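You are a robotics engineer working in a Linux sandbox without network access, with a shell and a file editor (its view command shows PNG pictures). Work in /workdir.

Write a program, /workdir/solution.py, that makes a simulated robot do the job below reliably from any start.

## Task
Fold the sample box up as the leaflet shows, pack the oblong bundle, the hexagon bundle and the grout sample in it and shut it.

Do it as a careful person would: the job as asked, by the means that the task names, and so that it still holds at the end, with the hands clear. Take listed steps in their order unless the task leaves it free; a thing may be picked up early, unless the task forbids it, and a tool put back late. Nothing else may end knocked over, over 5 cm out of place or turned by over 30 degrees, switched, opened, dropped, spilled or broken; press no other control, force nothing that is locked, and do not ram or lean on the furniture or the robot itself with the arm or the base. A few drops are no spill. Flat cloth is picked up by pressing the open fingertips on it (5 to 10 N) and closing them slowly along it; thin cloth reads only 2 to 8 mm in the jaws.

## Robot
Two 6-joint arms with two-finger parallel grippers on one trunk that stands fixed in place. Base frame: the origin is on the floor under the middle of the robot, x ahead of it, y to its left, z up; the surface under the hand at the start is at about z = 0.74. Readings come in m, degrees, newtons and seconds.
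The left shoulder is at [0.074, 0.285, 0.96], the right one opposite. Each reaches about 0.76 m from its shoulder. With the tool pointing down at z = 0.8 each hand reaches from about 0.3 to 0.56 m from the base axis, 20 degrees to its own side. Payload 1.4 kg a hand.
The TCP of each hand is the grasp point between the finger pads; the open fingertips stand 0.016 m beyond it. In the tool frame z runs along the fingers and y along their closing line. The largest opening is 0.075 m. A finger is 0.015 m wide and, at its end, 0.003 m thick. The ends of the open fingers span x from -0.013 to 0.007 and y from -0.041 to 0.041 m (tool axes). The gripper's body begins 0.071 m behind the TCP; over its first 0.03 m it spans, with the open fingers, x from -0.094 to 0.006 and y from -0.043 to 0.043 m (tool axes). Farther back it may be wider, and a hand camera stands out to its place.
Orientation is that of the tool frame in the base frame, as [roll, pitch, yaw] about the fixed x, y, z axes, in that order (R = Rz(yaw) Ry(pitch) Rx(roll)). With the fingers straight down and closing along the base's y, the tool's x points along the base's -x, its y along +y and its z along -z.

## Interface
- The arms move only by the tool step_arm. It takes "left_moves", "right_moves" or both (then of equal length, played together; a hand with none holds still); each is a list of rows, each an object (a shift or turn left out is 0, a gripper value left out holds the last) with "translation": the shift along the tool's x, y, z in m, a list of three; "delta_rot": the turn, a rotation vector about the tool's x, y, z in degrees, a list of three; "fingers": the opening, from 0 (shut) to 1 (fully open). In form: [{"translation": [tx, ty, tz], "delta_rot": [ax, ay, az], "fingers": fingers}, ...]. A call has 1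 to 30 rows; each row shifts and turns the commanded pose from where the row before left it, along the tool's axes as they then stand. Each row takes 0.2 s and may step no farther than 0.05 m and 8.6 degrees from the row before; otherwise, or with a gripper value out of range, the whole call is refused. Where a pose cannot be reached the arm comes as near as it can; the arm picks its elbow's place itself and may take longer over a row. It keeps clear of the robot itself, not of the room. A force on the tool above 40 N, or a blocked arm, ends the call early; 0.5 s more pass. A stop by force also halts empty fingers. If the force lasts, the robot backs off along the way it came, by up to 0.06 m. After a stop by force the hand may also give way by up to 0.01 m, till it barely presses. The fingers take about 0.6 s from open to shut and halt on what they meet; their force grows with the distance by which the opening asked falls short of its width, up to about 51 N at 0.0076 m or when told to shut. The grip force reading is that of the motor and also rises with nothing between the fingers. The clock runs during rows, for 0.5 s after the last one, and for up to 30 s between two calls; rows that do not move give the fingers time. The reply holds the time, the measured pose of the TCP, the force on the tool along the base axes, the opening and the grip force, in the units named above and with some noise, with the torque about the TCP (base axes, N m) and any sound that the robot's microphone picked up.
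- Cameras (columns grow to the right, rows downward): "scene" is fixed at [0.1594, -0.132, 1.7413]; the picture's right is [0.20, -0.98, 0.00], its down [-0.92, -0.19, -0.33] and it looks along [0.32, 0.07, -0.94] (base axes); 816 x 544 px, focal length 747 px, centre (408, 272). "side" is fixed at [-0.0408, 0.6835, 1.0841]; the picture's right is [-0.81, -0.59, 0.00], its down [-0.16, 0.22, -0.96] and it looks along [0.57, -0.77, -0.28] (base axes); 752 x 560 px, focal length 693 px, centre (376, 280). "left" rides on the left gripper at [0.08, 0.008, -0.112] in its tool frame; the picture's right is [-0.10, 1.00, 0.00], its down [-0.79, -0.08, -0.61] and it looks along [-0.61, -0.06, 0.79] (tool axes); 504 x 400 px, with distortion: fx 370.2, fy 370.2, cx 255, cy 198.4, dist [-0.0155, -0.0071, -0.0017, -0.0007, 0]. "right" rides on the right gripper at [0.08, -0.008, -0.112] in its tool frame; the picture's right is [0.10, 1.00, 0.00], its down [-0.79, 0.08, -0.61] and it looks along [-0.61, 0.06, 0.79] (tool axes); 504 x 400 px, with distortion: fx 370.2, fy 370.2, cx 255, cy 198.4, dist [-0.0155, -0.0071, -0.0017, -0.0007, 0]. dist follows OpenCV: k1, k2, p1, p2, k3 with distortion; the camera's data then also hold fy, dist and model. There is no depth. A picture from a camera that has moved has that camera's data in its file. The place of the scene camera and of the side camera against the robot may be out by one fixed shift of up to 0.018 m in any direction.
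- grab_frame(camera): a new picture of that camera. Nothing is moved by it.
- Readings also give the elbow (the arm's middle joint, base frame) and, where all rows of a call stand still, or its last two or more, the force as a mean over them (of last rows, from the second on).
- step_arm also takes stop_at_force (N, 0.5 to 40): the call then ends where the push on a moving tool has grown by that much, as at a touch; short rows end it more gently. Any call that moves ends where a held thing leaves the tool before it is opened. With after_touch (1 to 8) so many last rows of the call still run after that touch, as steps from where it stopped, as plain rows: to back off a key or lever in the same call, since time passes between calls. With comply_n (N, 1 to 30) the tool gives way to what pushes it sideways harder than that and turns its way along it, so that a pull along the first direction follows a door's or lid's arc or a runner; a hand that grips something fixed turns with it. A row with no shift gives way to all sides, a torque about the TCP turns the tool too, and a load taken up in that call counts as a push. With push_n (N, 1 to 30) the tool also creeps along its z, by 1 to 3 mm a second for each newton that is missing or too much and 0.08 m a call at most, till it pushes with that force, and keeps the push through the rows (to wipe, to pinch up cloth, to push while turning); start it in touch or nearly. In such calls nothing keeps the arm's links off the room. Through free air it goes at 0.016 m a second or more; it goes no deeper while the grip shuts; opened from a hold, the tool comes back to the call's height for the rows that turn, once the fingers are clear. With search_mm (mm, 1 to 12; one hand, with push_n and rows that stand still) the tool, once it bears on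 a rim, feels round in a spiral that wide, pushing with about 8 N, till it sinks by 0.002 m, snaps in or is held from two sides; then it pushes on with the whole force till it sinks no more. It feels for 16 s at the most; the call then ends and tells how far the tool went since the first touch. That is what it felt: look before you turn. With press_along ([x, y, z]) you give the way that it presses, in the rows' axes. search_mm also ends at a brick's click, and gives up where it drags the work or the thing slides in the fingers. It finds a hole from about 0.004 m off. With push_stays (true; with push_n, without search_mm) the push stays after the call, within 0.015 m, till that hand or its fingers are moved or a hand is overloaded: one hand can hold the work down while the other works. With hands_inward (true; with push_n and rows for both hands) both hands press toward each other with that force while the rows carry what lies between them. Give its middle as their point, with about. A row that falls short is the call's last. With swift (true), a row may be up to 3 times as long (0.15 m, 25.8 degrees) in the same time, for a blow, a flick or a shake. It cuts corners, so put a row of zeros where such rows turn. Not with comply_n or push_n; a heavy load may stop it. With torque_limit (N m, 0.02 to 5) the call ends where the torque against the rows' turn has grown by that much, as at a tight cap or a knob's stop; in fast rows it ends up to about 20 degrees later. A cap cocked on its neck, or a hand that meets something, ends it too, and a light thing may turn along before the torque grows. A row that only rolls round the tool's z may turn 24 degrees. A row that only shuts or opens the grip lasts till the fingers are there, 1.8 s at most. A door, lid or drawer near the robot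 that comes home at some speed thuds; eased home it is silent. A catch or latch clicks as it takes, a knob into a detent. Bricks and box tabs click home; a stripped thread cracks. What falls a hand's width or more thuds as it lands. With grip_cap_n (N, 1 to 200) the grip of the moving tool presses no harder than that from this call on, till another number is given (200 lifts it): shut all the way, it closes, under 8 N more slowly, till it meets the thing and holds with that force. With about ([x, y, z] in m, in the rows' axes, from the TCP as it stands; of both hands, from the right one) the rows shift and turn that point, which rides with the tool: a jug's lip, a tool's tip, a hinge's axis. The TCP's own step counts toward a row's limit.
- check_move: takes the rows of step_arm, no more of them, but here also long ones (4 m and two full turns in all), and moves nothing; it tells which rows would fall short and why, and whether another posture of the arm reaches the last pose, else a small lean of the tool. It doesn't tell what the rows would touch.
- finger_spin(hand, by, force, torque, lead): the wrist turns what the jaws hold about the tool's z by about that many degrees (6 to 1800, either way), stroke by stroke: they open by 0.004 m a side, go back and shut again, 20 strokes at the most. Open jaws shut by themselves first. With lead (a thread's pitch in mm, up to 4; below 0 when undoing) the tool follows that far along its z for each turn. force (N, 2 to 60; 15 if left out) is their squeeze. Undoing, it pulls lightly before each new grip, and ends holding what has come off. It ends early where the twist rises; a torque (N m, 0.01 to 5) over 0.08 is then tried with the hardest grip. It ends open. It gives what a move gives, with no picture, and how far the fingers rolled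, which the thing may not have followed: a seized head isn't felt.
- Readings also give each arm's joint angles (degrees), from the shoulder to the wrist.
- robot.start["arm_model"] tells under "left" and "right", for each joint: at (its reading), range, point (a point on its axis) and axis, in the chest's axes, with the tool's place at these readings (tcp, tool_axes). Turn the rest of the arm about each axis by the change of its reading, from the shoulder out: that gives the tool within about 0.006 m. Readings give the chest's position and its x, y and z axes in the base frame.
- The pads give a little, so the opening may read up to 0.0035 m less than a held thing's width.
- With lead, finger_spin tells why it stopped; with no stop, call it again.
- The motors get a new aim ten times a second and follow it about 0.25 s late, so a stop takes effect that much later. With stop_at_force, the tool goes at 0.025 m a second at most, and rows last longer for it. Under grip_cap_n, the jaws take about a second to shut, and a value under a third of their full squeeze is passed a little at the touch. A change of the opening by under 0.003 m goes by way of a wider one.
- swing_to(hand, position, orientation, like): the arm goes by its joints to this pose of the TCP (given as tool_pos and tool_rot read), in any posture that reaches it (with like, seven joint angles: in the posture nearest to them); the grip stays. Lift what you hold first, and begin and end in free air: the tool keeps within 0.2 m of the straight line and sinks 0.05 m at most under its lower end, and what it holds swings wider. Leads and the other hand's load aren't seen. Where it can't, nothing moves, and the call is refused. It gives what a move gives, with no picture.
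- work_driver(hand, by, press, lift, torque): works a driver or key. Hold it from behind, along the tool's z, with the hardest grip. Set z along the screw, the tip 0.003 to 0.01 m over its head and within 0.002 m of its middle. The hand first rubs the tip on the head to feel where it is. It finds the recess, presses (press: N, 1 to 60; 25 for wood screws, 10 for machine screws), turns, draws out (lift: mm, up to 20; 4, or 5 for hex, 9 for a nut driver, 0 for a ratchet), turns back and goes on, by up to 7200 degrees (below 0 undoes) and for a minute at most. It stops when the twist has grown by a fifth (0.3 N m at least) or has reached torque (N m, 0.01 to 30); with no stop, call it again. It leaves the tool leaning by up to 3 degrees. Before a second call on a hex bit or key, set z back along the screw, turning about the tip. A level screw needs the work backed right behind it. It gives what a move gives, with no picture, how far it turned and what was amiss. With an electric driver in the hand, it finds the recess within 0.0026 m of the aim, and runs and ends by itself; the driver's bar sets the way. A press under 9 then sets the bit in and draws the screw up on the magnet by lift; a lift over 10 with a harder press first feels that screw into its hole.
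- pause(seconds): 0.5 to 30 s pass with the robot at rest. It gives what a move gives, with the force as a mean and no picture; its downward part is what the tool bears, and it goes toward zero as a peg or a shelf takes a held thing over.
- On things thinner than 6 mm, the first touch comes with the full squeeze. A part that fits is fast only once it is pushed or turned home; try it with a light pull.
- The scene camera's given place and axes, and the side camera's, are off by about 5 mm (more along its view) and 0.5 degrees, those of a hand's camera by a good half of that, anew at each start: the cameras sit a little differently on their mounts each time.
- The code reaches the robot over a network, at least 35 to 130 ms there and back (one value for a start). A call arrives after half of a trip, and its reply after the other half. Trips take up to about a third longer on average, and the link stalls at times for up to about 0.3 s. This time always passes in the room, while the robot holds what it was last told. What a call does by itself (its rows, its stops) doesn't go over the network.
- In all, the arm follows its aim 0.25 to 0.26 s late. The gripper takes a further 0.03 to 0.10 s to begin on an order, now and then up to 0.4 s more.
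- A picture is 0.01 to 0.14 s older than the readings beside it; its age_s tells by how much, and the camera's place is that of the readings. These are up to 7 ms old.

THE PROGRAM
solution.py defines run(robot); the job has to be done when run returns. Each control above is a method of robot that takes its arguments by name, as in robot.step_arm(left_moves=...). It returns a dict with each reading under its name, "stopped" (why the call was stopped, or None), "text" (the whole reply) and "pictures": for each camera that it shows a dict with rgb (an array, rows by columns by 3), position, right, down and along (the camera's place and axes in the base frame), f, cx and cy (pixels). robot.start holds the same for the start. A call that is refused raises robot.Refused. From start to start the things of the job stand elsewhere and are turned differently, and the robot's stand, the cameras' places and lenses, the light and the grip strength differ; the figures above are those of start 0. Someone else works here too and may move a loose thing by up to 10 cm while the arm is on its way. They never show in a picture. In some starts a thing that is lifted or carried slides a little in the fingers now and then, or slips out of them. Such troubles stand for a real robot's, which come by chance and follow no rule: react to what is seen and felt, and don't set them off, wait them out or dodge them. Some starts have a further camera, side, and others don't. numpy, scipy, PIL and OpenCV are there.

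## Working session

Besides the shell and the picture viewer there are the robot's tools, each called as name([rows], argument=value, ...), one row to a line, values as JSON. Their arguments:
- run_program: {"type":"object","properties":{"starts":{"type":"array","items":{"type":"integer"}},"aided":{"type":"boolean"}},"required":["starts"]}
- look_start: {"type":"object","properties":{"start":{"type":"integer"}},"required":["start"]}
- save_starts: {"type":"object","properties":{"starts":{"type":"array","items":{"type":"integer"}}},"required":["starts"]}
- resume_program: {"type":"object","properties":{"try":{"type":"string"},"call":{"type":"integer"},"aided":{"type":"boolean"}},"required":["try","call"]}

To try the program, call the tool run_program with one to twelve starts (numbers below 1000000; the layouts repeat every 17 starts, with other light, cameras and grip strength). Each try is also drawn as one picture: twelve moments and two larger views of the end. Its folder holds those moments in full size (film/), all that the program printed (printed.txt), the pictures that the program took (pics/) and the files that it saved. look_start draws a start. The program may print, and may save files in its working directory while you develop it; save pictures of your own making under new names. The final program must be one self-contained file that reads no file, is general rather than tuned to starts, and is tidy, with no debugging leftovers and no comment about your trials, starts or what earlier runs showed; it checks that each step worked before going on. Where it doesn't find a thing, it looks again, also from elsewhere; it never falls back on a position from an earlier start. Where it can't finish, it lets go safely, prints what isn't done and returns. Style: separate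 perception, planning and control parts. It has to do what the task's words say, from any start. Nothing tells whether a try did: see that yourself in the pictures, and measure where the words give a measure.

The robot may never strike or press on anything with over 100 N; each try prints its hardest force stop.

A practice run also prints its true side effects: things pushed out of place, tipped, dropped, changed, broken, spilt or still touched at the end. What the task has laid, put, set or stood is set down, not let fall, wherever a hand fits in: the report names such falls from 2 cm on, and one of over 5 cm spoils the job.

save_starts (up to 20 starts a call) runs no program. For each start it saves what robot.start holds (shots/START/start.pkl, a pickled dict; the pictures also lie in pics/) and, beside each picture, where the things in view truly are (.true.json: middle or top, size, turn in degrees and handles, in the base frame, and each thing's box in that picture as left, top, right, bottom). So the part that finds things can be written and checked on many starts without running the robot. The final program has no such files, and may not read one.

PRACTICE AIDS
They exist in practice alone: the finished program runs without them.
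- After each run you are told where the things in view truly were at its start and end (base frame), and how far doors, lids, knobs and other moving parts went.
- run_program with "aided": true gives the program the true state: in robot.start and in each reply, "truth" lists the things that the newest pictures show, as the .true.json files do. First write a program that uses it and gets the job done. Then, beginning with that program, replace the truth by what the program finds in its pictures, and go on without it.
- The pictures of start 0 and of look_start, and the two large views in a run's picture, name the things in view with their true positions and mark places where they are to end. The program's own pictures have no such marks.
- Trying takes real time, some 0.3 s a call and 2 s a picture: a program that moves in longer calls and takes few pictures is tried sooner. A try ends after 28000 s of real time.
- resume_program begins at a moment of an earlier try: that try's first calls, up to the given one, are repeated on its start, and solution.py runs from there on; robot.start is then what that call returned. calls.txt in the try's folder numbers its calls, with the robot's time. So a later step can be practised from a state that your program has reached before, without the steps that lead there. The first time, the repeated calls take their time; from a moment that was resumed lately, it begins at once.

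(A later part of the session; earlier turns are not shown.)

```bash
cd /workdir/dev; cat job.py
```

```text
# ----------------------------------------------------------------------------- the job

class Trouble(Exception):
    """A piece of work went wrong; the hands are to back off before anything else is tried."""


class Failure(Exception):
    """The job can't be finished."""


NONE = np.zeros(3)


def other(hand):
    return HANDS[hand == "left"]


class Job:
    def __init__(self, robot):
        self.rig = Rig(robot)
        self.belief, self.random = self.rig.belief, np.random.default_rng(1)
        self.eye = np.array(robot.start["pictures"]["scene"]["position"])
        self.things, self.packed, self.loads, self.gripping = {}, {}, {}, set()
        self.table, self.leaflet, self.whim = None, None, 0

    def scene(self):
        box = self.belief.box()
        things = {**self.things, **{name: box @ frame for name, frame in self.packed.items()}}
        scene = Scene(self.belief.arms, self.eye, self.table, self.leaflet, things, box, self.belief.angles(), self.whim)
        return scene.but(loads=dict(self.loads))

    def ensure(self, what, done, act, tries=4):
        """Do a piece of work until it is seen to be done, going another way after each try that failed."""
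        for self.whim in range(tries):
            try:
                if done():
                    return
                act()
            except Trouble as trouble:
                print("%s: %s" % (what, trouble))
                self.recover()
        if not done():
            raise Failure(what)

    def recover(self):
        for hand in sorted(HANDS, key=lambda h: -self.rig.tool(h)[2, 3]):
            if self.rig.tool(hand)[2, 3] < TABLE + 0.2:
                self.back_off(hand)
        self.belief.loosen("box", [8, 8, 2])
        self.look(*HANDS)

    # -- looking

    def spot(self, view, name, around=None, reach=0.45, base=TABLE):
        """Find a thing in a view, near a place or anywhere; tells whether it was seen."""
        score, frame = find_thing(self.belief, view, name, np.array([0.5, -0.1, 0]) if around is None else around, reach, base)
        others = [np.linalg.norm((frame - known)[:2, 3]) for k, known in self.things.items() if k != name]
        self.trace_thing(view, name, score, frame)
        if score < 0.68 or min(others, default=1) < 0.04 or self.scene().on_table(frame[:3, 3]) < -0.01:
            return False
        if name in self.things:
            turned = rotvec(frame[:3, :3] @ self.things[name][:3, :3].T)[2]
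            frame[:3, :3] = turn(Z, 0 if name == "grout sample" else wrap(2 * turned) / 2) @ self.things[name][:3, :3]
        self.things[name] = frame
        return True

    def search(self, *names):
        """Look for things from above and, if need be, with a hand's camera from one place after another."""
        for target in (None, (0.45, -0.25), (0.35, -0.12), (0.58, -0.15), (0.4, -0.42), (0.55, 0.05), (0.35, 0.2)):
            missing = [name for name in names if name not in self.things and name not in self.packed]
            if not missing:
                return
            hand = "right" if target is None or target[1] < 0.1 else "left"
            if target is not None:
                balls = self.scene().balls(other(hand), self.rig.tool(other(hand))[None], OPEN)[0]
                watch = plan_watch(self.scene(), hand, self.belief.mount(hand), np.array([*target, TABLE]), self.rig.tool(hand), balls)
                if watch is None:
                    continue
                self.travel({hand: OPEN}, **{hand: watch})
            for view in map(self.rig.view, (hand, "scene")):
                missing = [name for name in missing if not self.spot(view, name)]
        if missing:
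            raise Trouble("the " + missing[0] + " is not to be seen")

    # -- moving

    def step(self, tool, force=NONE, width=None, at=(0, 0, TIP)):
        """A step given in the box frame."""
        box = self.belief.box()
        return Step(box @ tool, box[:3, :3] @ force, at, None if width is None else width / OPEN)

    def move(self, speed, options=None, **ways):
        stop = self.rig.move(speed, options, **ways)
        if stop:
            raise Trouble("a move was stopped: " + stop)

    def travel(self, widths, **goals):
        """Take the hands through free air to these poses in the base frame, with these openings."""
        now = {h: self.rig.tool(h) for h in HANDS}
        opened = {h: max(widths.get(h, 0), self.rig.hands[h].width) for h in HANDS}
        ways = next((ways for ways in plan_travel(self.scene(), now, goals, opened, self.random) if not self.rig.objects_to(ways)), None)
        if ways is None:
            raise Trouble("no free way")
        self.move(0.22, **{h: [Step(T, fingers=widths[h] / OPEN if h in widths else None) for T in way]
                           for h, way in ways.items()})
        for hand in goals:
            self.rig.learn_friction(hand)

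    def go_alone(self, option, width, target):
        """One hand goes to where its work begins; the other gets out of the way and watches."""
        idle, box = other(option.hand), self.belief.box()
        watch = plan_watch(self.scene(), idle, self.belief.mount(idle), apply(box, target), self.rig.tool(idle), option.balls)
        if watch is None:
            raise Trouble("no place for the idle hand")
        self.travel({option.hand: width}, **{option.hand: box @ option.keys[0], idle: watch})
        self.look(idle, option.hand)

    def back_off(self, *hands):
        """Ease off and rise straight up."""
        ways = {}
        for hand in hands:
            tool, width = self.rig.tool(hand), self.rig.hands[hand].width
            eased = Step(tool, fingers=min(width / OPEN + 0.3, 1) if hand in self.gripping else None)
            ways[hand] = [eased] * 3 + [Step(raised(tool, max(0.025, TABLE + HOVER - apply(tool, [0, 0, TIP])[2])))]
        self.gripping -= set(hands)
        self.rig.move(0.12, {"grip_cap_n": 200}, **ways)

    # -- folding

    def lift(self, crease, seconds):
        """Stand across the crease, nip the flat panel's cut edge and roll it up, so that a finger fits under it."""
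        fold, (cost, option) = FOLDS[crease], plan_lift(self.scene(), crease)
        self.report("lift " + crease, cost, option, None)
        if option is None:
            raise Trouble("no way to lift the " + crease)
        hand, level = option.hand, turn(np.cross(fold.outward, Z), 3) @ option.keys[1][:3, :3]
        inner = np.array([0, -np.sign(level[:, 1] @ fold.outward) * OPEN / 2, TIP])

        def stand(roll, width, press=0.0, up=0.0, asked=None, spread=0.0):
            tool = straddling(level, fold.outward, option.made_of + up * Z, roll, width)
            return self.step(tool, -press * Z, asked, inner * [1, width / OPEN * (1 - 2 * spread), 1])

        self.go_alone(option, OPEN, fold.edge)
        self.move(0.12, **{hand: stand(-3, OPEN, up=0.012)})
        self.look(hand)
        self.rig.move(0.12, **{hand: stand(-3, OPEN, up=0.012)})
        self.rig.settle(hand)
        press = 27
        self.move(0.03, **{hand: [stand(-3, OPEN, up=-0.003), stand(-3, OPEN, press, spread=0.2)]})
        self.gripping.add(hand)
        self.move(0.03, {"grip_cap_n": 16}, **{hand: [stand(-3, 0.069, press, asked=0.048, spread=0.2)] * 6})
        self.move(0.1, **{hand: stand(fold.roll, 0.066, press)})
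        self.check("rolled")
        if self.rig.hands[hand].width > 0.056:
            self.rig.wait(seconds)
        self.move(0.1, {"grip_cap_n": 200}, **{hand: [stand(fold.roll, 0.066, 10, asked=OPEN), stand(fold.roll, OPEN),
                                                       stand(10, OPEN, up=0.07)]})
        self.gripping.discard(hand)
        self.belief.loosen("box", [4, 4, 1])
        self.look(hand, other(hand))

    def take_hold(self, worker, holder, width=0.0, press=True):
        box = self.belief.box()
        self.travel({worker.hand: width, holder.hand: 0.0}, **{option.hand: box @ option.keys[0] for option in (worker, holder)})
        self.look(worker.hand, holder.hand)
        down = holder.keys[1]
        self.move(0.12, **{holder.hand: self.step(raised(down, 0.012)), worker.hand: self.step(worker.keys[0])})
        self.move(0.04, **{holder.hand: [self.step(raised(down, -0.003)), self.step(down, -HOLD_PRESS * Z)] if press else
                           [self.step(down), self.step(holder.keys[2])]})

    def stroke(self, speed, worker, holder, steps, options=None):
        """The worker goes through these steps; the holder bears most of their sideways push."""
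        ways = {worker.hand: steps}
        if holder:
            held = self.rig.hands[holder.hand].last
            ways[holder.hand] = [Step(held.tool, step.force * [-0.75, -0.75, 0] + held.force[2] * Z) for step in steps]
        for _ in range(4):
            stop = self.rig.move(speed, options, **ways)
            if not stop:
                return
            if "left the tool" not in stop and "force on the tool" not in stop:
                break
            ways = {hand: way[-1:] for hand, way in ways.items()}
        raise Trouble("a move was stopped: " + stop)

    def drive(self, worker, holder, steps, along, stride=0.012, most=13.0, extra=NONE):
        """Work along the steps stride by stride, adding to their force whatever keeps the hand on its way."""
        hand, along = worker.hand, self.belief.box()[:3, :3] @ along
        points = np.array([apply(step.tool, step.at) for step in steps])
        moves = np.diff(points, axis=0)
        way = np.r_[0, np.cumsum(np.linalg.norm(moves, axis=1) + 1e-5)]
        goal, off, stays = 0.0, 0.0, 0
        for _ in range(int(2.5 * way[-1] / stride) + 6):
            goal = min(goal + max(stride - 1.5 * max(off - 0.003, 0), 0), way[-1])
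            i = min(np.searchsorted(way, goal, "right") - 1, len(moves) - 1)
            step = steps[i].toward(steps[i + 1], (goal - way[i]) / (way[i + 1] - way[i]))
            step.force = step.force + extra
            if np.linalg.norm(step.force) > most:
                if goal > 0.85 * way[-1]:
                    break
                raise Trouble("the card does not give")
            self.stroke(0.06, worker, holder, [step])
            miss = self.rig.miss(hand, step.at)
            miss -= along * np.clip(miss @ along, -0.01, 0.01)
            off, stays = np.linalg.norm(miss), stays + (goal == way[-1])
            self.trace(goal, way[-1], off, step, hand)
            if stays and off < 0.002 + 0.001 * stays:
                break
            extra = extra + 0.7 * self.rig.hands[hand].force_for(miss * max(1 - 0.0015 / off, 0))
            aside = extra - unit(moves[i] + 1e-9) * (unit(moves[i] + 1e-9) @ extra)
            extra = extra - aside * max(1 - 2.5 / (np.linalg.norm(aside) + 1e-9), 0)
        return self.rig.hands[hand].last, extra

    def come_beside(self, worker, holder, first, away):
        """Bring the worker down a little away from its first step, gently where the table is near."""
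        outside = shifted(first.tool, self.belief.box()[:3, :3] @ away)
        self.stroke(0.12, worker, holder, [Step(raised(outside, 0.014))])
        self.stroke(0.03, worker, holder, [Step(outside)])
        self.check("outside")
        self.stroke(0.05, worker, holder, [first])

    def sweep(self, fold, worker, holder, now, over, seconds, most):
        """Push the panel round to this angle, keep it there a while, and ease it back. Tells the angles it is left at."""
        axes, place, start = worker.keys[1][None, :3, :3], np.array([worker.made_of]), now[fold.crease]
        depth = min(fold.depth, fold.corner(now, 0.0)[2] - 0.001)
        states = fold.states(now, over, int((over - start) / 9) + 2)
        steps = [self.step(tool_poses(axes, fold.tips(axes, state, place, depth))[0], fold.push(state, start, fold.ramp(axes)[0]))
                 for state in states]
        steps[0].force = self.belief.box()[:3, :3] @ (-2.0 * fold.outward - 0.5 * Z)
        self.come_beside(worker, holder, steps[0], 0.01 * fold.outward)
        last, _ = self.drive(worker, holder, steps, fold.along, most=most)
        self.check("over")
        if seconds:
            self.rig.wait(seconds)
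        rest = max(start, 0.58 * over - 7)
        eased = [i for i in range(len(states) - 2, -1, -1) if states[i + 1][fold.crease] > rest - 7]
        self.stroke(0.08, worker, holder, [Step(steps[i].tool, unit(steps[i].force + 1e-9) * np.linalg.norm(last.force) *
                                                0.8 * (i - eased[-1]) / len(eased)) for i in eased])
        return {**now, fold.crease: rest}

    def let_go(self, worker, holder):
        self.back_off(worker.hand)
        self.back_off(holder.hand)
        self.belief.loosen("box", [3, 3, 1])
        self.look(worker.hand, holder.hand)

    def fold(self, crease, over, seconds, most=11.5):
        fold = FOLDS[crease]
        self.arrange(crease, lambda scene: folding_cost(scene, crease, over), 2.0)
        for _ in range(3):
            if is_flat(self.belief.angles(), crease):
                self.lift(crease, 3)
                self.whim += is_flat(self.belief.angles(), crease)
        now = self.belief.angles()
        if is_flat(now, crease):
            raise Trouble("its edge did not come up")
        cost, worker, holder = plan_fold(self.scene(), crease, fold.states(now, over, 5))
        self.report(crease, cost, worker, holder)
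        if worker is None:
            raise Trouble("no way to reach the " + crease)
        self.take_hold(worker, holder)
        if fold.corner(now, 0.0)[2] < fold.depth + 0.004 and over > 90:
            now = self.sweep(fold, worker, holder, now, 62, 0, most)
        self.sweep(fold, worker, holder, now, over, seconds, most)
        self.let_go(worker, holder)

    def turn_ear(self, ear):
        """Pinch an ear, turn it as far as the wrist goes, and leave its side upright."""
        self.arrange(ear, lambda scene: plan_ear(scene, ear)[0], 1.5)
        cost, worker, holder, lead, goal = plan_ear(self.scene(), ear)
        self.report(ear + " %d lead %d" % (goal, lead), cost, worker, holder)
        if worker is None:
            raise Trouble("no way to reach the " + ear)
        self.take_hold(worker, holder, ear_jaws(lead))
        (axes, spot), first = worker.made_of, self.belief.angle(ear) + lead
        self.shut_on(worker)
        held = lambda state, moment=0.0: self.step(pinching(axes, panel_frames(state)[ear], spot), moment * panel_frames(state)[ear][:3, 2])
        self.stroke(0.12, worker, holder, [held(state, 1.0) for state in ear_states(ear, first, goal, 12)[1:]])
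        self.check("turned")
        self.rig.wait(2)
        rest = {ear: 0.6 * goal - 5, PANELS[ear][0]: 91}
        self.stroke(0.12, worker, holder, [held({**rest, ear: (goal + rest[ear]) / 2}), held(rest)])
        self.check("back")
        self.open_off(worker.hand)
        self.let_go(worker, holder)

    def lift_lid(self):
        """Pinch the flap and lift the lid by it, till the back wall's crease stays bent."""
        self.arrange("lid", lambda scene: plan_lid_lift(scene)[0], 1.6)
        cost, worker, holder = plan_lid_lift(self.scene())
        self.report("lid lift", cost, worker, holder)
        if worker is None:
            raise Trouble("no way to lift the lid")
        self.take_hold(worker, holder, JAWS)
        (axes, spot), states = worker.made_of, lifting_states(self.belief.angles(), 9)
        self.shut_on(worker)
        steps = [self.step(pinching(axes, panel_frames(state)["flap"], spot), 1.2 * panel_frames(state)["lid"][:3, 2]) for state in states]
        self.stroke(0.1, worker, holder, steps[1:])
        self.check("lifted")
        self.rig.wait(2)
        self.stroke(0.1, worker, holder, [Step(step.tool) for step in steps[-2:2:-1]])
        self.open_off(worker.hand)
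        self.let_go(worker, holder)

    def shut(self):
        """Push the lid over and press it home."""
        self.arrange("shut", lambda scene: plan_shut(scene)[0], 1.2)
        fold, (cost, worker, holder) = FOLDS["back"], plan_shut(self.scene())
        self.report("shut", cost, worker, holder)
        if worker is None:
            raise Trouble("no way to shut the lid")
        self.take_hold(worker, holder, press=False)
        axes, place, now = worker.keys[1][None, :3, :3], np.array([worker.made_of]), self.belief.angles()
        steps = [self.step(tool_poses(axes, fold.tips(axes, state, place, fold.depth))[0], fold.push(state, now["back"], 90))
                 for state in shutting_states(now, 6)]
        self.come_beside(worker, holder, steps[0], 0.012 * fold.outward)
        last, _ = self.drive(worker, holder, steps, X, 0.015, 12)
        self.check("over")
        for press in (8, 16):
            self.stroke(0.05, worker, holder, [Step(steps[-1].tool, self.belief.box()[:3, :3] @ [0, -1.5, -press])] * 4)
            self.check("pressed")
        self.rig.wait(8)
        self.let_go(worker, holder)

    def arrange(self, work, cost_of, good):
        """Slide the box to where this piece of work can be done, unless it can be done where it stands."""
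        for _ in range(2):
            stand = plan_stand(self.scene(), work, cost_of, good)
            if stand is None:
                return
            goal = standing(stand)[0]
            for _ in range(3):
                if self.slide(goal) == 1:
                    break
            good += 1.5

    def slide(self, far_goal):
        """Take the box by a standing wall and slide it toward this pose; tells what share of the way one grip served for."""
        for share in (1, 0.6, 0.35):
            goal = blend(self.belief.box(), far_goal, share)
            cost, option = plan_slide(self.scene(), goal)
            if option is not None:
                break
        else:
            raise Trouble("no way to slide the box")
        self.report("slide %s %s" % (stand_of(goal) * [100, 100, 1], share), cost, option, None)
        self.go_alone(option, JAWS, option.keys[1][:3, 3])
        self.shut_on(option)
        box, hand = self.belief.box(), option.hand
        held = inv(box) @ self.rig.hands[hand].last.tool
        self.move(0.08, **{hand: [blend(box, goal, share) @ held for share in np.linspace(0, 1, 9)[1:]]})
        self.belief.get("box")[:] += [*(1000 * (goal - box)[:2, 3]), rotvec(goal[:3, :3] @ box[:3, :3].T)[2]]
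        self.open_off(hand)
        self.belief.loosen("box", [5, 5, 2])
        self.look(hand, other(hand))
        return share

    def shut_on(self, option):
        """Come down over a standing panel with the jaws ajar and shut them on it."""
        hand, (above, around, held) = option.hand, option.keys[:3]
        self.move(0.08, **{hand: [self.step(above), self.step(around)]})
        self.rig.settle(hand, within=0.002)
        self.gripping.add(hand)
        self.move(0.05, {"grip_cap_n": 30}, **{hand: [self.step(around, width=self.rig.hands[hand].width)] + [self.step(held, width=0.0)] * 4})
        self.check("pinched")

    def open_off(self, hand, back=0.04):
        last = self.rig.hands[hand].last
        opened = Step(last.tool, fingers=0.022 / OPEN)
        self.move(0.1, {"grip_cap_n": 200}, **{hand: [Step(last.tool), opened, opened, opened, Step(last.tool @ pose(p=-back * Z))]})
        self.gripping.discard(hand)

    def roll_front(self):
        """Press the inner wall over the ears, and nip it down against the front wall till its tabs click."""
        self.arrange("roll", lambda scene: plan_roll(scene)[0], 1.0)
        cost, worker, holder = plan_roll(self.scene())
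        self.report("roll", cost, worker, holder)
        if worker is None:
            raise Trouble("no way to reach the front wall")
        level, place = worker.made_of
        stations = roll_stations(level[None], np.array([place]), self.belief.angles())
        self.take_hold(worker, holder, stations[0][1])
        steps = [self.step(tools[0], force, width, (0, np.sign(level[1, 1]) * width / 2, TIP))
                 for tools, width, force, _ in stations]
        self.come_beside(worker, holder, steps[0], -0.012 * FOLDS["front"].normal(self.belief.angles()))
        self.drive(worker, holder, steps[:-3], X, 0.009, 13)
        self.check("tucked")
        hand, end = self.rig.hands[worker.hand], steps[-1]

        def grip(roll, width, press=2.0, up=0.0):
            rolled = about(apply(end.tool, [0, 0, TIP]), self.belief.box()[:3, 0], roll) @ end.tool
            return Step(raised(rolled, up), -press * Z, fingers=width / OPEN)

        self.gripping.add(worker.hand)
        self.stroke(0.08, worker, holder, [grip(0, 0, 0)] * 3)
        self.check("squeezed")
        for _ in range(3):
            if hand.width < 0.0105:
                break
            self.stroke(0.05, worker, holder, [grip(-12, 0, 0), grip(2, 0, 0), grip(2, 0, 0)])
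            self.check("rocked")
        for cap, press in ((16, 22), (9, 16), (22, 30)):
            self.stroke(0.05, worker, holder, [grip(0, 0, 0)] * 7, {"grip_cap_n": cap})
            self.check("capped")
            self.stroke(0.05, worker, holder, [grip(0, 0, press)] * 3)
            self.check("wiped")
            self.stroke(0.05, worker, holder, [grip(0, 0, 0)] * 2)
            if self.rig.clicks >= 2:
                break
        self.stroke(0.08, worker, holder, [grip(0, 0.03, 0)] * 4, {"grip_cap_n": 200})
        self.gripping.discard(worker.hand)
        self.check("open")
        self.let_go(worker, holder)

    # -- the loose things

    def carry(self, name, plan):
        """Pick a thing up and set it down as planned."""
        cost, pick, put = plan
        self.report("carry " + name, cost, None, None)
        if pick is None:
            raise Trouble("no way to carry it")
        hand, planned, size = pick.hand, self.things[name], ITEMS[name][1]
        pick.balls = np.vstack([pick.balls, put.balls])
        self.go_alone(pick, OPEN, NONE)
        if not self.spot(self.rig.view(hand), name, planned[:3, 3], 0.06):
            del self.things[name]
            raise Trouble("it is not where it was")
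        change = inv(planned) @ self.things[name]
        if np.linalg.norm(change[:2, 3]) > 0.022 or abs(rotvec(change[:3, :3])[2]) > 15:
            raise Trouble("it has been moved")
        tool = self.things.pop(name) @ pick.made_of
        self.move(0.12, **{hand: [drawn_back(tool), blend(drawn_back(tool), tool, 0.6)]})
        self.move(0.05, **{hand: tool})
        self.rig.settle(hand, within=0.002)
        self.gripping.add(hand)
        self.move(0.1, {"grip_cap_n": 200}, **{hand: [Step(tool, fingers=0.0)] * 5})
        self.check("taken")
        self.move(0.1, **{hand: drawn_back(tool)})
        self.feel_thing(hand, size)
        self.loads[hand] = carried(inv(pick.made_of)[None], thing_balls(name))[0]
        try:
            self.travel({}, **{hand: self.belief.box() @ put.keys[0]})
        finally:
            del self.loads[hand]
        self.feel_thing(hand, size)
        self.look(hand, other(hand))
        self.move(0.1, **{hand: self.step(put.keys[0])})
        self.rig.settle(hand, within=0.002)
        self.move(0.06, **{hand: self.step(raised(put.keys[2], 0.012))})
        self.rig.settle(hand, within=0.002)
        down = self.step(put.keys[2], -3 * Z)
        self.move(0.03, **{hand: [self.step(raised(put.keys[2], -0.002)), down]})
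        self.check("put")
        ajar = Step(down.tool, fingers=(size + 0.01) / OPEN)
        self.move(0.08, **{hand: [ajar] * 4 + [self.step(raised(put.keys[2], HOVER))]})
        self.gripping.discard(hand)
        self.things[name] = self.belief.box() @ put.made_of
        return hand

    def feel_thing(self, hand, size):
        if abs(self.rig.hands[hand].width - size + 0.001) > 0.0045:
            raise Trouble("it is not between the fingers")

    def in_the_way(self, name):
        return np.linalg.norm(self.things[name][:2, 3] - WORK_MIDDLE) < 0.35

    def clear_room(self):
        """Move the things that lie where the box is to be folded."""
        parked = set()

        def park():
            self.search(*ITEMS)
            plans = {name: plan_parking(self.scene(), name) for name in ITEMS if name not in parked and self.in_the_way(name)}
            name = min(plans, key=lambda name: plans[name][0], default=None)
            if name is None or plans[name][1] is None:
                parked.update(ITEMS)
            else:
                self.carry(name, plans[name])
                parked.add(name)

        self.ensure("moving the samples aside", lambda: len(parked) == len(ITEMS), park, 9)

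    def pack(self, name):
        self.search(name)
        plan = plan_packing(self.scene(), name)
        if plan[0] > 2.5:
            self.carry(name, plan_parking(self.scene(), name))
            self.arrange("pack", lambda scene: plan_packing(scene, name)[0], 1.5)
            plan = plan_packing(self.scene(), name)
        hand = self.carry(name, plan)
        self.spot(self.rig.view(hand), name, self.things[name][:3, 3], 0.04, TABLE + CARD)
        self.packed[name] = inv(self.belief.box()) @ self.things.pop(name)

    # -- the whole job

    def do_all(self):
        angle, sides = self.belief.angle, ("near", "far")
        self.clear_room()
        for side in sorted(sides, key=lambda side: folding_cost(self.scene(), side, 162)):
            self.ensure("the %s side" % side, lambda: angle(side) > 83.5, lambda: self.fold(side, 162, 10, 18), 5)
        for ear in [side + end for end in (" front ear", " back ear") for side in sides]:
            self.ensure("the " + ear, lambda: angle(ear) > 72, lambda: self.turn_ear(ear))
        self.ensure("the front wall", lambda: angle("front") > 25, lambda: self.fold("front", 72, 0))
        self.ensure("the inner wall", lambda: sum(map(angle, CHAIN)) > 255, self.roll_front, 3)
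        for wing in ("far wing", "near wing"):
            self.ensure("the " + wing, lambda: angle(wing) > 88, lambda: self.fold(wing, 162, 8, 14))
        self.ensure("the flap", lambda: angle("flap") > 96, lambda: self.fold("flap", 172, 8, 16))
        self.ensure("the back wall", lambda: angle("back") > 8, self.lift_lid)
        self.ensure("the back wall", lambda: angle("back") > 38, lambda: self.fold("back", 92, 8))
        for name in ITEMS:
            self.ensure("packing the " + name, lambda: name in self.packed, lambda: self.pack(name), 5)
        self.ensure("shutting the lid", lambda: angle("back") > 84 and angle("lid") > 84, self.shut, 2)
```

```bash
cd /workdir/dev; cat see.py place.py
```

```text
# ----------------------------------------------------------------------------- perception

TABLE = 0.74


class View:
    """One picture with its camera's data. 'tint' is log(red/blue): high on card, low on the table."""

    def __init__(self, name, picture, joints=None, cast=0.0):
        self.name, self.joints, self.rgb = name, joints, picture["rgb"]
        axes = np.array([picture[k] for k in ("right", "down", "along")], float).T
        self.given = pose(Rot.from_matrix(axes).as_matrix(), picture["position"])
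        self.f, self.centre = picture["f"], np.array([picture["cx"], picture["cy"]]) - 0.5
        self.focal = np.array([self.f, picture.get("fy", self.f)])
        self.dist = np.array(picture.get("dist", np.zeros(5)), float)
        self.size = np.array(self.rgb.shape[1::-1])
        smooth = cv2.GaussianBlur(self.rgb.astype(np.float32), (0, 0), 0.7)
        self.warmth = smooth[..., 0] - smooth[..., 2]
        self.tint = np.log(smooth[..., 0] + 12) - np.log(smooth[..., 2] + 12) - cast
        self.light = np.log(smooth.mean(2) + 12)
        self.green = np.log(smooth[..., 1] + 12) - np.log(smooth[..., 0] + 12) / 2 - np.log(smooth[..., 2] + 12) / 2

    def cast(self):
        """The camera's colour cast: how far card and table together lie off their usual tints."""
        lit = self.tint[self.light > 4.3]
        usual = [np.median(part) - tint for part, tint in ((lit[lit > 0.24], 0.4), (lit[lit < -0.22], -0.41))
                 if len(part) > 3000]
        return float(np.mean(usual)) if usual else 0.0

    def project(self, camera, points):
        local = (np.asarray(points, float) - camera[:3, 3]) @ camera[:3, :3]
        xy = np.clip(local[..., :2] / np.maximum(local[..., 2:], 1e-3), -1.5, 1.5)
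        x, y = xy[..., 0], xy[..., 1]
        k1, k2, p1, p2, k3 = self.dist
        r = x * x + y * y
        gain = 1 + r * (k1 + r * (k2 + r * k3))
        bent = np.stack([x * gain + 2 * p1 * x * y + p2 * (r + 2 * x * x),
                         y * gain + p1 * (r + 2 * y * y) + 2 * p2 * x * y], -1)
        return bent * self.focal + self.centre, local[..., 2]

    def rays(self, camera, pixels):
        K = np.array([[self.focal[0], 0, self.centre[0]], [0, self.focal[1], self.centre[1]], [0, 0, 1]])
        xy = cv2.undistortPoints(np.asarray(pixels, float).reshape(-1, 1, 2), K, self.dist).reshape(-1, 2)
        return np.column_stack([xy, np.ones(len(xy))]) @ camera[:3, :3].T

    def holds(self, pixels, border=3):
        return ((pixels > border) & (pixels < self.size - 1 - border)).all(-1)

    @staticmethod
    def sample(image, pixels, outside=np.nan):
        pixels = np.asarray(pixels, np.float32)
        return cv2.remap(image, pixels[..., 0], pixels[..., 1], cv2.INTER_LINEAR,
                         borderMode=cv2.BORDER_CONSTANT, borderValue=outside)


class Edges:
    """Points along all the edges of the blank's panels."""

    def __init__(self, spacing=0.004):
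        self.names = list(PANELS)
        rings = [(i, PANELS[n][3]) for i, n in enumerate(self.names)] + [(0, s[::-1]) for s in SLOTS]
        rows = []
        for panel, ring in rings:
            for a, b in zip(ring, np.roll(ring, -1, 0)):
                count = int(np.linalg.norm(b - a) / spacing)
                t = unit(b - a + 1e-12)
                rows += [(panel, *(a + (b - a) * (i + 0.5) / count), t[1], -t[0]) for i in range(count)]
        rows = np.array(rows)
        self.panel, self.point, self.out = rows[:, 0].astype(int), rows[:, 1:3], rows[:, 3:5]
        self.hulls = []
        for name in self.names:
            hull = cv2.convexHull(np.float32(PANELS[name][3]))[:, 0].astype(float)
            normal = unit(np.roll(hull, -1, 0) - hull)[:, ::-1] * [1, -1]
            self.hulls.append((normal, (normal * hull).sum(1)))
        beyond = self.point + 0.0007 * self.out
        self.neighbour = np.full(len(rows), -1)
        for i in range(len(self.names)):
            self.neighbour[self.inside(i, beyond) & (self.panel != i)] = i
        self.carried_by = {}
        for crease in CREASES:
            family = {crease}
            for name, (parent, *_) in PANELS.items():
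                if parent in family:
                    family.add(name)
            self.carried_by[crease] = np.array([n in family for n in self.names])

    def inside(self, panel, points, margin=0.0):
        normal, offset = self.hulls[panel]
        return (points @ normal.T - offset < margin).all(-1)

    def first_hits(self, frames, eye, targets, skip=None):
        """For rays from the eye through the targets: the first panel met (or -1) and at what share of the way."""
        share, which = np.full(len(targets), np.inf), np.full(len(targets), -1)
        for i, frame in enumerate(frames):
            back = inv(frame)
            e, d = apply(back, eye), (targets - eye) @ back[:3, :3].T
            for z in (0.0, CARD):
                s = (z - e[2]) / np.where(np.abs(d[:, 2]) < 1e-9, 1e-9, d[:, 2])
                at = e[:2] + s[:, None] * d[:, :2]
                hit = (s > 0) & (s < share) & self.inside(i, at)
                if skip is not None:
                    hit &= skip != i
                share[hit], which[hit] = s[hit], i
        return which, share


EDGES = Edges()


class Belief:
    """Gaussian estimate (mm, degrees) of the box's place, its creases and the errors of arms and cameras."""

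    PLAY = np.array([0.4, 0.3, 0.5, 0.7, 0.9, 0.7])

    def __init__(self, arms, mounts):
        self.arms, self.mounts = arms, mounts
        spreads = {"box": [300, 300, 90]}
        spreads.update({crease: [0.2] for crease in CREASES})
        spreads.update({camera: [12, 12, 12, 0.6, 0.6, 0.6] for camera in ("scene", "side")})
        for hand in HANDS:
            spreads.update({hand + " offset": [1.5, 2, 2, 3.5, 3.5, 4], hand + " play": self.PLAY,
                            hand + " mount": [1.7, 1.7, 1.7, 0.3, 0.3, 0.3]})
        self.part, count = {}, 0
        for name, spread in spreads.items():
            self.part[name] = slice(count, count + len(spread))
            count += len(spread)
        self.mean = np.zeros(count)
        self.cov = np.diag(np.concatenate(list(spreads.values())) ** 2.0)
        for hand in HANDS:
            along = np.r_[3.6 * mounts[hand][:3, 2], 0, 0, 0]
            self.cov[self.part[hand + " mount"], self.part[hand + " mount"]] += np.outer(along, along)

    def get(self, name, x=None):
        return (self.mean if x is None else x)[self.part[name]]

    def spread(self, name):
        return np.sqrt(np.diag(self.cov)[self.part[name]])

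    def reset(self, name, value, spread):
        s = self.part[name]
        self.mean[s], self.cov[s, :], self.cov[:, s] = value, 0, 0
        self.cov[s, s] = np.diag(np.broadcast_to(spread, s.stop - s.start) ** 2.0)

    def loosen(self, name, spread):
        s = self.part[name]
        self.cov[s, s] += np.diag(np.broadcast_to(spread, s.stop - s.start) ** 2.0)

    def arm_moved(self, hand, kept):
        s = self.part[hand + " play"]
        self.mean[s] *= kept
        self.cov[s, :] *= kept
        self.cov[:, s] *= kept
        self.loosen(hand + " play", self.PLAY * np.sqrt(1 - kept ** 2))

    def box(self, x=None):
        px, py, yaw = self.get("box", x)
        return pose(turn(Z, yaw), [px / 1000, py / 1000, TABLE])

    def angle(self, crease):
        return float(self.get(crease)[0])

    def angles(self, x=None):
        return {crease: float(self.get(crease, x)[0]) for crease in CREASES}

    def frames(self, x=None):
        box = self.box(x)
        return [box @ frame for frame in panel_frames(self.angles(x)).values()]

    def joint_error(self, hand, x=None):
        return self.get(hand + " offset", x) + self.get(hand + " play", x)

    def camera(self, view, x=None):
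        if view.name not in HANDS:
            fix = self.get(view.name, x)
            return pose(cv2.Rodrigues(np.radians(fix[3:]))[0] @ view.given[:3, :3], view.given[:3, 3] + fix[:3] / 1000)
        return self.arms[view.name].forward(view.joints + self.joint_error(view.name, x)) @ self.mount(view.name, x)

    def mount(self, hand, x=None):
        fix, given = self.get(hand + " mount", x), self.mounts[hand]
        return pose(cv2.Rodrigues(np.radians(fix[3:]))[0] @ given[:3, :3], given[:3, 3] + fix[:3] / 1000)

    def slopes(self, view, x, points, pulls, panels):
        """How each residual changes with the estimate, given how it changes ('pulls') as its point moves."""
        J = np.zeros((len(points), len(x)))
        moment = np.cross(points, pulls)

        def spin(origin, axes):
            return np.radians(moment @ axes.T + pulls @ np.cross(origin, axes).T)

        if panels is not None:
            J[:, self.part["box"]] = np.column_stack([pulls[:, :2] / 1000, spin(self.box(x)[:3, 3], Z[None])])
            frames = dict(zip(PANELS, self.frames(x)))
            for crease in CREASES:
                _, point, axis, _ = PANELS[crease]
                turning = spin(apply(frames[crease], [*point, CARD / 2]), (frames[crease][:3, :3] @ axis)[None])
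                J[:, self.part[crease]] = turning * EDGES.carried_by[crease][panels, None]
        eye = self.camera(view, x)[:3, 3]
        if view.name in HANDS:
            arm, joints = self.arms[view.name], view.joints + self.joint_error(view.name, x)
            J[:, self.part[view.name + " offset"]] = J[:, self.part[view.name + " play"]] = -spin(*arm.axes(joints))
            axes = arm.forward(joints)[:3, :3].T
            J[:, self.part[view.name + " mount"]] = -np.column_stack([pulls @ axes.T / 1000, spin(eye, axes)])
        else:
            J[:, self.part[view.name]] = -np.column_stack([pulls / 1000, spin(eye, np.eye(3))])
        return J

    def solve(self, x, J, residual, weight):
        """One Gauss-Newton step from x against the prior; gives the new estimate and its covariance."""
        prior = np.linalg.inv(self.cov)
        cov = np.linalg.inv(prior + (J.T * weight) @ J)
        return x - cov @ (prior @ (x - self.mean) + J.T @ (weight * residual)), (cov + cov.T) / 2

    def surprise(self, x):
        return float((x - self.mean) @ np.linalg.solve(self.cov, x - self.mean))


class Outline:
    """The edges of the box that a view should show, for one estimate."""

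    def __init__(self, belief, view, x, hidden=None):
        camera, frames = belief.camera(view, x), np.array(belief.frames(x))
        eye, F = camera[:3, 3], frames[EDGES.panel]
        local = np.einsum("nji,nj->ni", F[:, :3, :3], eye - F[:, :3, 3])
        cut_seen = ((local[:, :2] - EDGES.point) * EDGES.out).sum(1) > 0
        height = np.where(cut_seen == (local[:, 2] > CARD / 2), 0.0, CARD)
        carry = lambda v: np.einsum("nij,nj->ni", F[:, :3, :3], v)
        points = carry(at_height(EDGES.point, height)) + F[:, :3, 3]
        along = carry(at_height(EDGES.out[:, ::-1] * [-1, 1], 0))
        across = unit(np.cross(along, points - eye))
        middle = carry(at_height(EDGES.point - 0.002 * EDGES.out, CARD / 2)) + F[:, :3, 3]
        across *= np.sign(((points - middle) * across).sum(1))[:, None]
        pixels, depth = view.project(camera, points)
        step = view.project(camera, points + 0.001 * along)[0] - pixels
        keep = view.holds(pixels, -30) & (depth > 0.03) & (np.linalg.norm(step, axis=1) > 0.3 * view.f * 0.001 / depth)
        if hidden is not None:
            keep[keep] &= ~hidden(eye, points[keep])
        index = np.flatnonzero(keep)
        share = EDGES.first_hits(frames, eye, points[index] + 0.0003 * across[index], EDGES.panel[index])[1]
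        index = index[share > 1 - 0.002 / depth[index]]
        self.index, self.points, self.pixels, self.panel = index, points[index], pixels[index], EDGES.panel[index]
        self.scale = view.f * 0.001 / depth[index]
        normal = unit(step[index][:, ::-1] * [1, -1])
        moved = view.project(camera, self.points + 0.001 * across[index])[0] - self.pixels
        self.normal = normal * np.sign((moved * normal).sum(1))[:, None]
        self.pulls = across[index] * np.abs((moved * normal).sum(1))[:, None] * 1000
        reach = np.maximum(0.0025, 0.003 / self.scale)[:, None]
        self.behind, share = EDGES.first_hits(frames, eye, self.points + reach * across[index], self.panel)
        self.gap = (share - 1) * depth[index]
        self.rim = self.behind < 0
        self.density = np.linalg.norm(step[index], axis=1) * 4


def find_rims(view, outline, reach):
    """Along each edge point's normal, the offset (px) to the nearest step from card to table."""
    span = int(np.ceil(reach.max())) + 3
    s = np.arange(-span, span + 0.01, 0.5)
    line = outline.pixels[:, None] + outline.normal[:, None] * s[None, :, None]
    warmth, tint = view.sample(view.warmth, line), view.sample(view.tint, line)
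    drop = np.where((tint[:, :-12] > 0.15) & (tint[:, 12:] < -0.12), warmth[:, 5:-7] - warmth[:, 7:-5], 0)
    return best_peaks(np.nan_to_num(drop), s[6:-6], reach, 4)


def best_peaks(strength, s, reach, least):
    peak = np.zeros(strength.shape, bool)
    peak[:, 1:-1] = (strength[:, 1:-1] >= strength[:, :-2]) & (strength[:, 1:-1] > strength[:, 2:])
    score = strength * (peak & (strength > least) & (np.abs(s) <= reach[:, None])) * np.exp(-(s / reach[:, None]) ** 2)
    i, k = np.arange(len(score)), np.clip(score.argmax(1), 1, len(s) - 2)
    a, b, c = strength[i, k - 1], strength[i, k], strength[i, k + 1]
    offset = s[k] + np.clip((a - c) / np.minimum(a - 2 * b + c, -1e-6), -1, 1) * (s[1] - s[0]) / 2
    return offset, score[i, k] > 0


def refine(belief, view, x, reaches, hidden):
    """Pull the box's edges onto the picture's, searching ever nearer; gives estimate, covariance and support."""
    cov, support = belief.cov, 0.0
    for reach in reaches:
        outline = Outline(belief, view, x, hidden)
        if len(outline.index) < 5:
            break
        J = belief.slopes(view, x, outline.points, outline.pulls, outline.panel)
        offset, found = find_rims(view, outline, np.full(len(J), float(reach)))
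        found &= outline.rim
        noise = 1.2 + 0.5 * outline.scale + 0.25 * reach
        base = found * np.minimum(1, outline.density / 5) / noise ** 2
        left = offset
        for width in (0.6 * reach, 0.3 * reach, 0.2 * reach):
            new, cov = belief.solve(x, J, -offset, base / (1 + (left / max(width, 0.7)) ** 2))
            left = offset - J @ (new - x)
        x, support = new, float((found * np.minimum(1, outline.density / 5) * (np.abs(left) < 1.0)).sum())
    return x, cov, support


def rough_guesses(belief, view, hidden, count=3, trials=1500):
    """Estimates drawn from the belief under which the box's outline best parts card from table."""
    outline = Outline(belief, view, belief.mean, hidden)
    rim = np.flatnonzero(outline.rim)
    if len(rim) < 10:
        return []
    rim = rim[::max(1, len(rim) // 150)]
    points, camera = outline.points[rim], belief.camera(view)
    depth = (points - camera[:3, 3]) @ camera[:3, 2]
    flow = []
    for k in (0, 1):
        slope = (outline.pixels[rim, k] - view.centre[k]) / view.f
        pulls = view.f * (camera[:3, k] - slope[:, None] * camera[:3, 2]) / depth[:, None]
        flow.append(belief.slopes(view, belief.mean, points, pulls, outline.panel[rim]))
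    flow = np.stack(flow, -1)
    root = np.linalg.cholesky(belief.cov)
    doubt = np.sqrt((np.einsum("nxk,xy->nyk", flow, root) ** 2).sum((1, 2))).mean()
    if doubt < 3:
        return []
    kind = (view.tint > 0.2).astype(np.float32) - (view.tint < -0.15)
    random, guesses = np.random.default_rng(0), np.zeros((1, len(root)))
    for shrink in (1.0, 0.4, 0.15):
        gap = max(2.0, 0.3 * doubt * shrink)
        blurred = cv2.GaussianBlur(kind, (0, 0), gap / 2)
        draws = guesses[random.integers(len(guesses), size=trials)] + shrink * random.normal(size=(trials, len(root)))
        pixels = outline.pixels[rim] + np.einsum("nxk,tx->tnk", flow, draws @ root.T)
        inner, outer = (view.sample(blurred, pixels + s * gap * outline.normal[rim], 0) for s in (-1, 1))
        guesses = draws[np.argsort(-np.minimum(inner, -outer).clip(0).sum(1))[:12]]
    return list(belief.mean + guesses[:count] @ root.T)


def fit_box(belief, view, hidden=None, least=25):
    """Update the belief from one view. Tells whether enough of the box's edges were matched."""
    starts = [belief.mean] + rough_guesses(belief, view, hidden)
    fits = [refine(belief, view, x, (14, 9, 6, 4, 3), hidden) for x in starts]
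    x, cov, support = max(fits, key=lambda fit: fit[2] - 0.5 * belief.surprise(fit[0]))
    if support - 0.5 * belief.surprise(x) < least:
        return False
    belief.mean, belief.cov = x, cov
    return True


def fit_fingers(belief, view, width):
    """Find where a hand's camera truly sits from the outline of its open fingers."""
    hand, part = view.name, belief.part[view.name + " mount"]
    share = (np.arange(24)[:, None, None] + 0.5) / 24
    points = (FINGER[:-1] + share * np.diff(FINGER, axis=0))[:, [0, 1, 3, 4]].reshape(-1, 3) + [0, width / 2, 0]
    along = np.tile(unit(np.diff(FINGER, axis=0))[[0, 1, 3, 4]], (24, 1))
    points, along = (np.vstack([v, v * [1, -1, 1]]) for v in (points, along))
    mirror = np.repeat([-1, 1], len(points) // 2)[:, None]
    brightness = np.exp(1.5 * view.light)

    def match(x):
        for reach in (10, 5, 2.5, 2.5):
            mount = belief.mount(hand, x)
            pixels = view.project(mount, points)[0]
            normal = mirror * unit(view.project(mount, points + 0.001 * along)[0] - pixels)[:, ::-1] * [1, -1]
            s = np.arange(-reach - 2, reach + 2.01, 0.5)
            line = view.sample(brightness, pixels[:, None] + normal[:, None] * s[:, None], 0)
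            rise = (line[:, 2:] - line[:, :-2]) / (line.max(1, keepdims=True) + 200)
            offset, found = best_peaks(rise, s[1:-1], np.full(len(line), reach), 0.08)
            J = np.zeros((len(points), len(x)))
            for k in range(part.start, part.stop):
                nudged = belief.mount(hand, x + 0.01 * (np.arange(len(x)) == k))
                J[:, k] = ((view.project(nudged, points)[0] - pixels) * normal).sum(1) / 0.01
            left = offset
            for _ in range(3):
                new, cov = belief.solve(x, J, -offset, found / (1 + (3 * left / reach) ** 2))
                left = offset - J @ (new - x)
            x = new
        return np.mean(found & (np.abs(left) < 0.7)), x, cov

    starts = np.tile(belief.mean, (9, 1))
    starts[:, part.start:part.start + 2] += [(a, b) for a in (0, -4, 4) for b in (0, -4, 4)]
    support, x, cov = max(map(match, starts), key=lambda fit: fit[0])
    if support > 0.6:
        belief.mean, belief.cov = x, cov
    return support


# ----------------------------------------------------------------------------- perception: patterns on level planes

LEAFLET = (0.193, 0.42, 0.265)


def rectangle(x0, x1, y0, y1):
    return np.array([(x0, y0), (x1, y0), (x1, y1), (x0, y1)], float)


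def oblong(length, width):
    return rectangle(-length / 2, length / 2, -width / 2, width / 2)


def disc(radius, corners=24):
    return radius * np.array([turn(Z, 360 * k / corners)[:2, 0] for k in range(corners)])


def level_grid(low, high, cell, height=TABLE):
    """Points on a level plane; rows follow y, columns x."""
    return np.stack(np.broadcast_arrays(*np.meshgrid(*(np.arange(a, b, cell) for a, b in zip(low, high))), height), -1)


GRID = level_grid((0, -0.7), (1.0, 0.8), 0.005)


def top_view(belief, view, grid, *images):
    """The images laid onto a grid; what the camera doesn't see is not a number."""
    pixels, depth = view.project(belief.camera(view), grid)
    return [np.where(depth > 0.02, view.sample(image, pixels), np.nan) for image in images]


def best_fit(layers, grid, yaws, allowed=True):
    """Lay patterns of weighted outlines over their maps, at every place and turn; gives the best score and its pose."""
    cell, best = grid[0, 1, 0] - grid[0, 0, 0], (-np.inf, None)
    half = int(max(np.linalg.norm(ring, axis=1).max() for _, rings in layers for ring, _ in rings) / cell) + 2
    padded = [np.pad(np.float32(kind), half) for kind, _ in layers]
    for yaw in yaws:
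        score, most = 0, 0
        for kind, (_, rings) in zip(padded, layers):
            pattern = np.zeros((2 * half + 1,) * 2, np.float32)
            for ring, weight in rings:
                cv2.fillPoly(pattern, [np.int32(16 * (ring @ turn(Z, yaw)[:2, :2].T / cell + half))], weight, shift=4)
            score, most = score + cv2.matchTemplate(kind, pattern, cv2.TM_CCORR), most + np.abs(pattern).sum()
        score = np.where(allowed, score / most, -1)
        at = np.unravel_index(score.argmax(), score.shape)
        best = max(best, (score[at], pose(turn(Z, yaw), grid[at])), key=lambda fit: fit[0])
    return best


def find_blank(belief, view):
    """Search the whole table for the flat blank; gives the share of it that was seen, and its pose."""
    tint, = top_view(belief, view, GRID, view.tint)
    rings = [ring for *_, ring in PANELS.values()]
    around = [(cv2.convexHull(np.float32(ring[:, None] + disc(0.022, 8)).reshape(-1, 2))[:, 0], -1) for ring in rings]
    return best_fit([(1.0 * (tint > 0.25) - (tint < -0.15), around + [(ring, 1) for ring in rings])], GRID, range(-180, 180, 3))


def find_site(belief, views):
    """The outline of the table and the pose of the leaflet (x from its front foot to the back), or None."""
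    blue, pale = np.zeros((2, *GRID.shape[:2]), bool)
    for view in views:
        tint, light = top_view(belief, view, GRID, view.tint, view.light)
        blue |= (tint < -0.27) & (light > 4.0)
        pale |= (tint > -0.16) & (light > 4.3)
    local = apply(inv(belief.box()), GRID.reshape(-1, 3))[:, :2]
    blank = np.any([EDGES.inside(i, local, 0.008) for i in range(len(PANELS))], 0).reshape(blue.shape)
    blue = cv2.morphologyEx(np.uint8(blue), cv2.MORPH_OPEN, np.ones((3, 3))) > 0
    labels = cv2.connectedComponents(cv2.dilate(np.uint8(blue | blank), np.ones((5, 5))))[1]
    blue &= labels == labels[blank][0]
    table = cv2.convexHull(np.float32(GRID[blue][:, :2]))[:, 0].astype(float)
    half = LEAFLET[1] / 2
    rings = [(rectangle(-0.03, 0.06, -half - 0.05, half + 0.05), 1), (rectangle(0, 0.06, -half, half), -1)]
    near = np.linalg.norm(GRID - belief.box()[:3, 3], axis=2) < 0.42
    score, leaflet = best_fit([(np.where(blue | blank, 1, -1.0 * pale), rings)], GRID, range(-80, 81, 2), near)
    return table, (leaflet if score > 0.5 else None)


# What each thing's top shows: for each colour, outlines where it is (+) and where it is not (-).
TOPS = {"oblong bundle": {"green": [(oblong(0.114, 0.063), -0.5), (oblong(0.102, 0.051), 1), (oblong(0.023, 0.063), 0)],
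                          "white": [(oblong(0.04, 0.048), -1), (oblong(0.022, 0.051), 1)]},
        "hexagon bundle": {"white": [(oblong(0.055, 0.075), -0.4), (oblong(0.046, 0.051), -1), (oblong(0.029, 0.051), 1)],
                           "slate": [(disc(0.028, 6), 1), (oblong(0.032, 0.06), 0)]},
        "grout sample": {"cobalt": [(disc(0.031), -0.5), (disc(0.0245), 1), (oblong(0.035, 0.017), 0)],
                         "white": [(disc(0.0245), -0.5), (oblong(0.034, 0.016), 1)]}}


def colour_maps(belief, view, grid):
    """For each colour: 1 where the grid shows it, -1 where it shows another, 0 where it is dark or unseen."""
    tint, light, green = top_view(belief, view, grid, view.tint, view.light, view.green)
    slate = (view.tint < -0.25) & (view.tint > -0.6) & (view.light > 4.0)
    bright = (np.median(view.light[slate]) if slate.sum() > 500 else 4.7) + 0.2
    letters = np.ones((int(0.004 / (grid[0, 1, 0] - grid[0, 0, 0])) // 2 * 2 + 1,) * 2)
    white = cv2.morphologyEx(np.uint8((light > bright) & (np.abs(tint) < 0.22) & (green < 0.12)), cv2.MORPH_CLOSE, letters) > 0
    masks = {"white": white, "green": green > 0.22, "cobalt": tint < -0.62,
             "slate": (tint < -0.17) & (tint > -0.62) & (green < 0.15) & ~white}
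    return {colour: np.where(mask, 1, -1.0 * (light > 3.9)) for colour, mask in masks.items()}


def find_thing(belief, view, name, around, reach, base=TABLE):
    """How well a thing's top is seen within reach of a place, and the pose of its middle."""
    height, found, yaws = ITEMS[name][2], around, np.arange(0, 180, 10)
    for cell, span in ((0.002, reach), (0.0007, 0.006)):
        grid = level_grid(found[:2] - span - 0.065, found[:2] + span + 0.065, cell, base + height)
        maps = colour_maps(belief, view, grid)
        score, frame = best_fit([(maps[colour], rings) for colour, rings in TOPS[name].items()], grid, yaws,
                                np.abs(grid - found)[..., :2].max(2) < span)
        found, yaws = frame[:3, 3], rotvec(frame[:3, :3])[2] + np.arange(-8, 9, 2)
    return score, shifted(frame, -height / 2 * Z)
```

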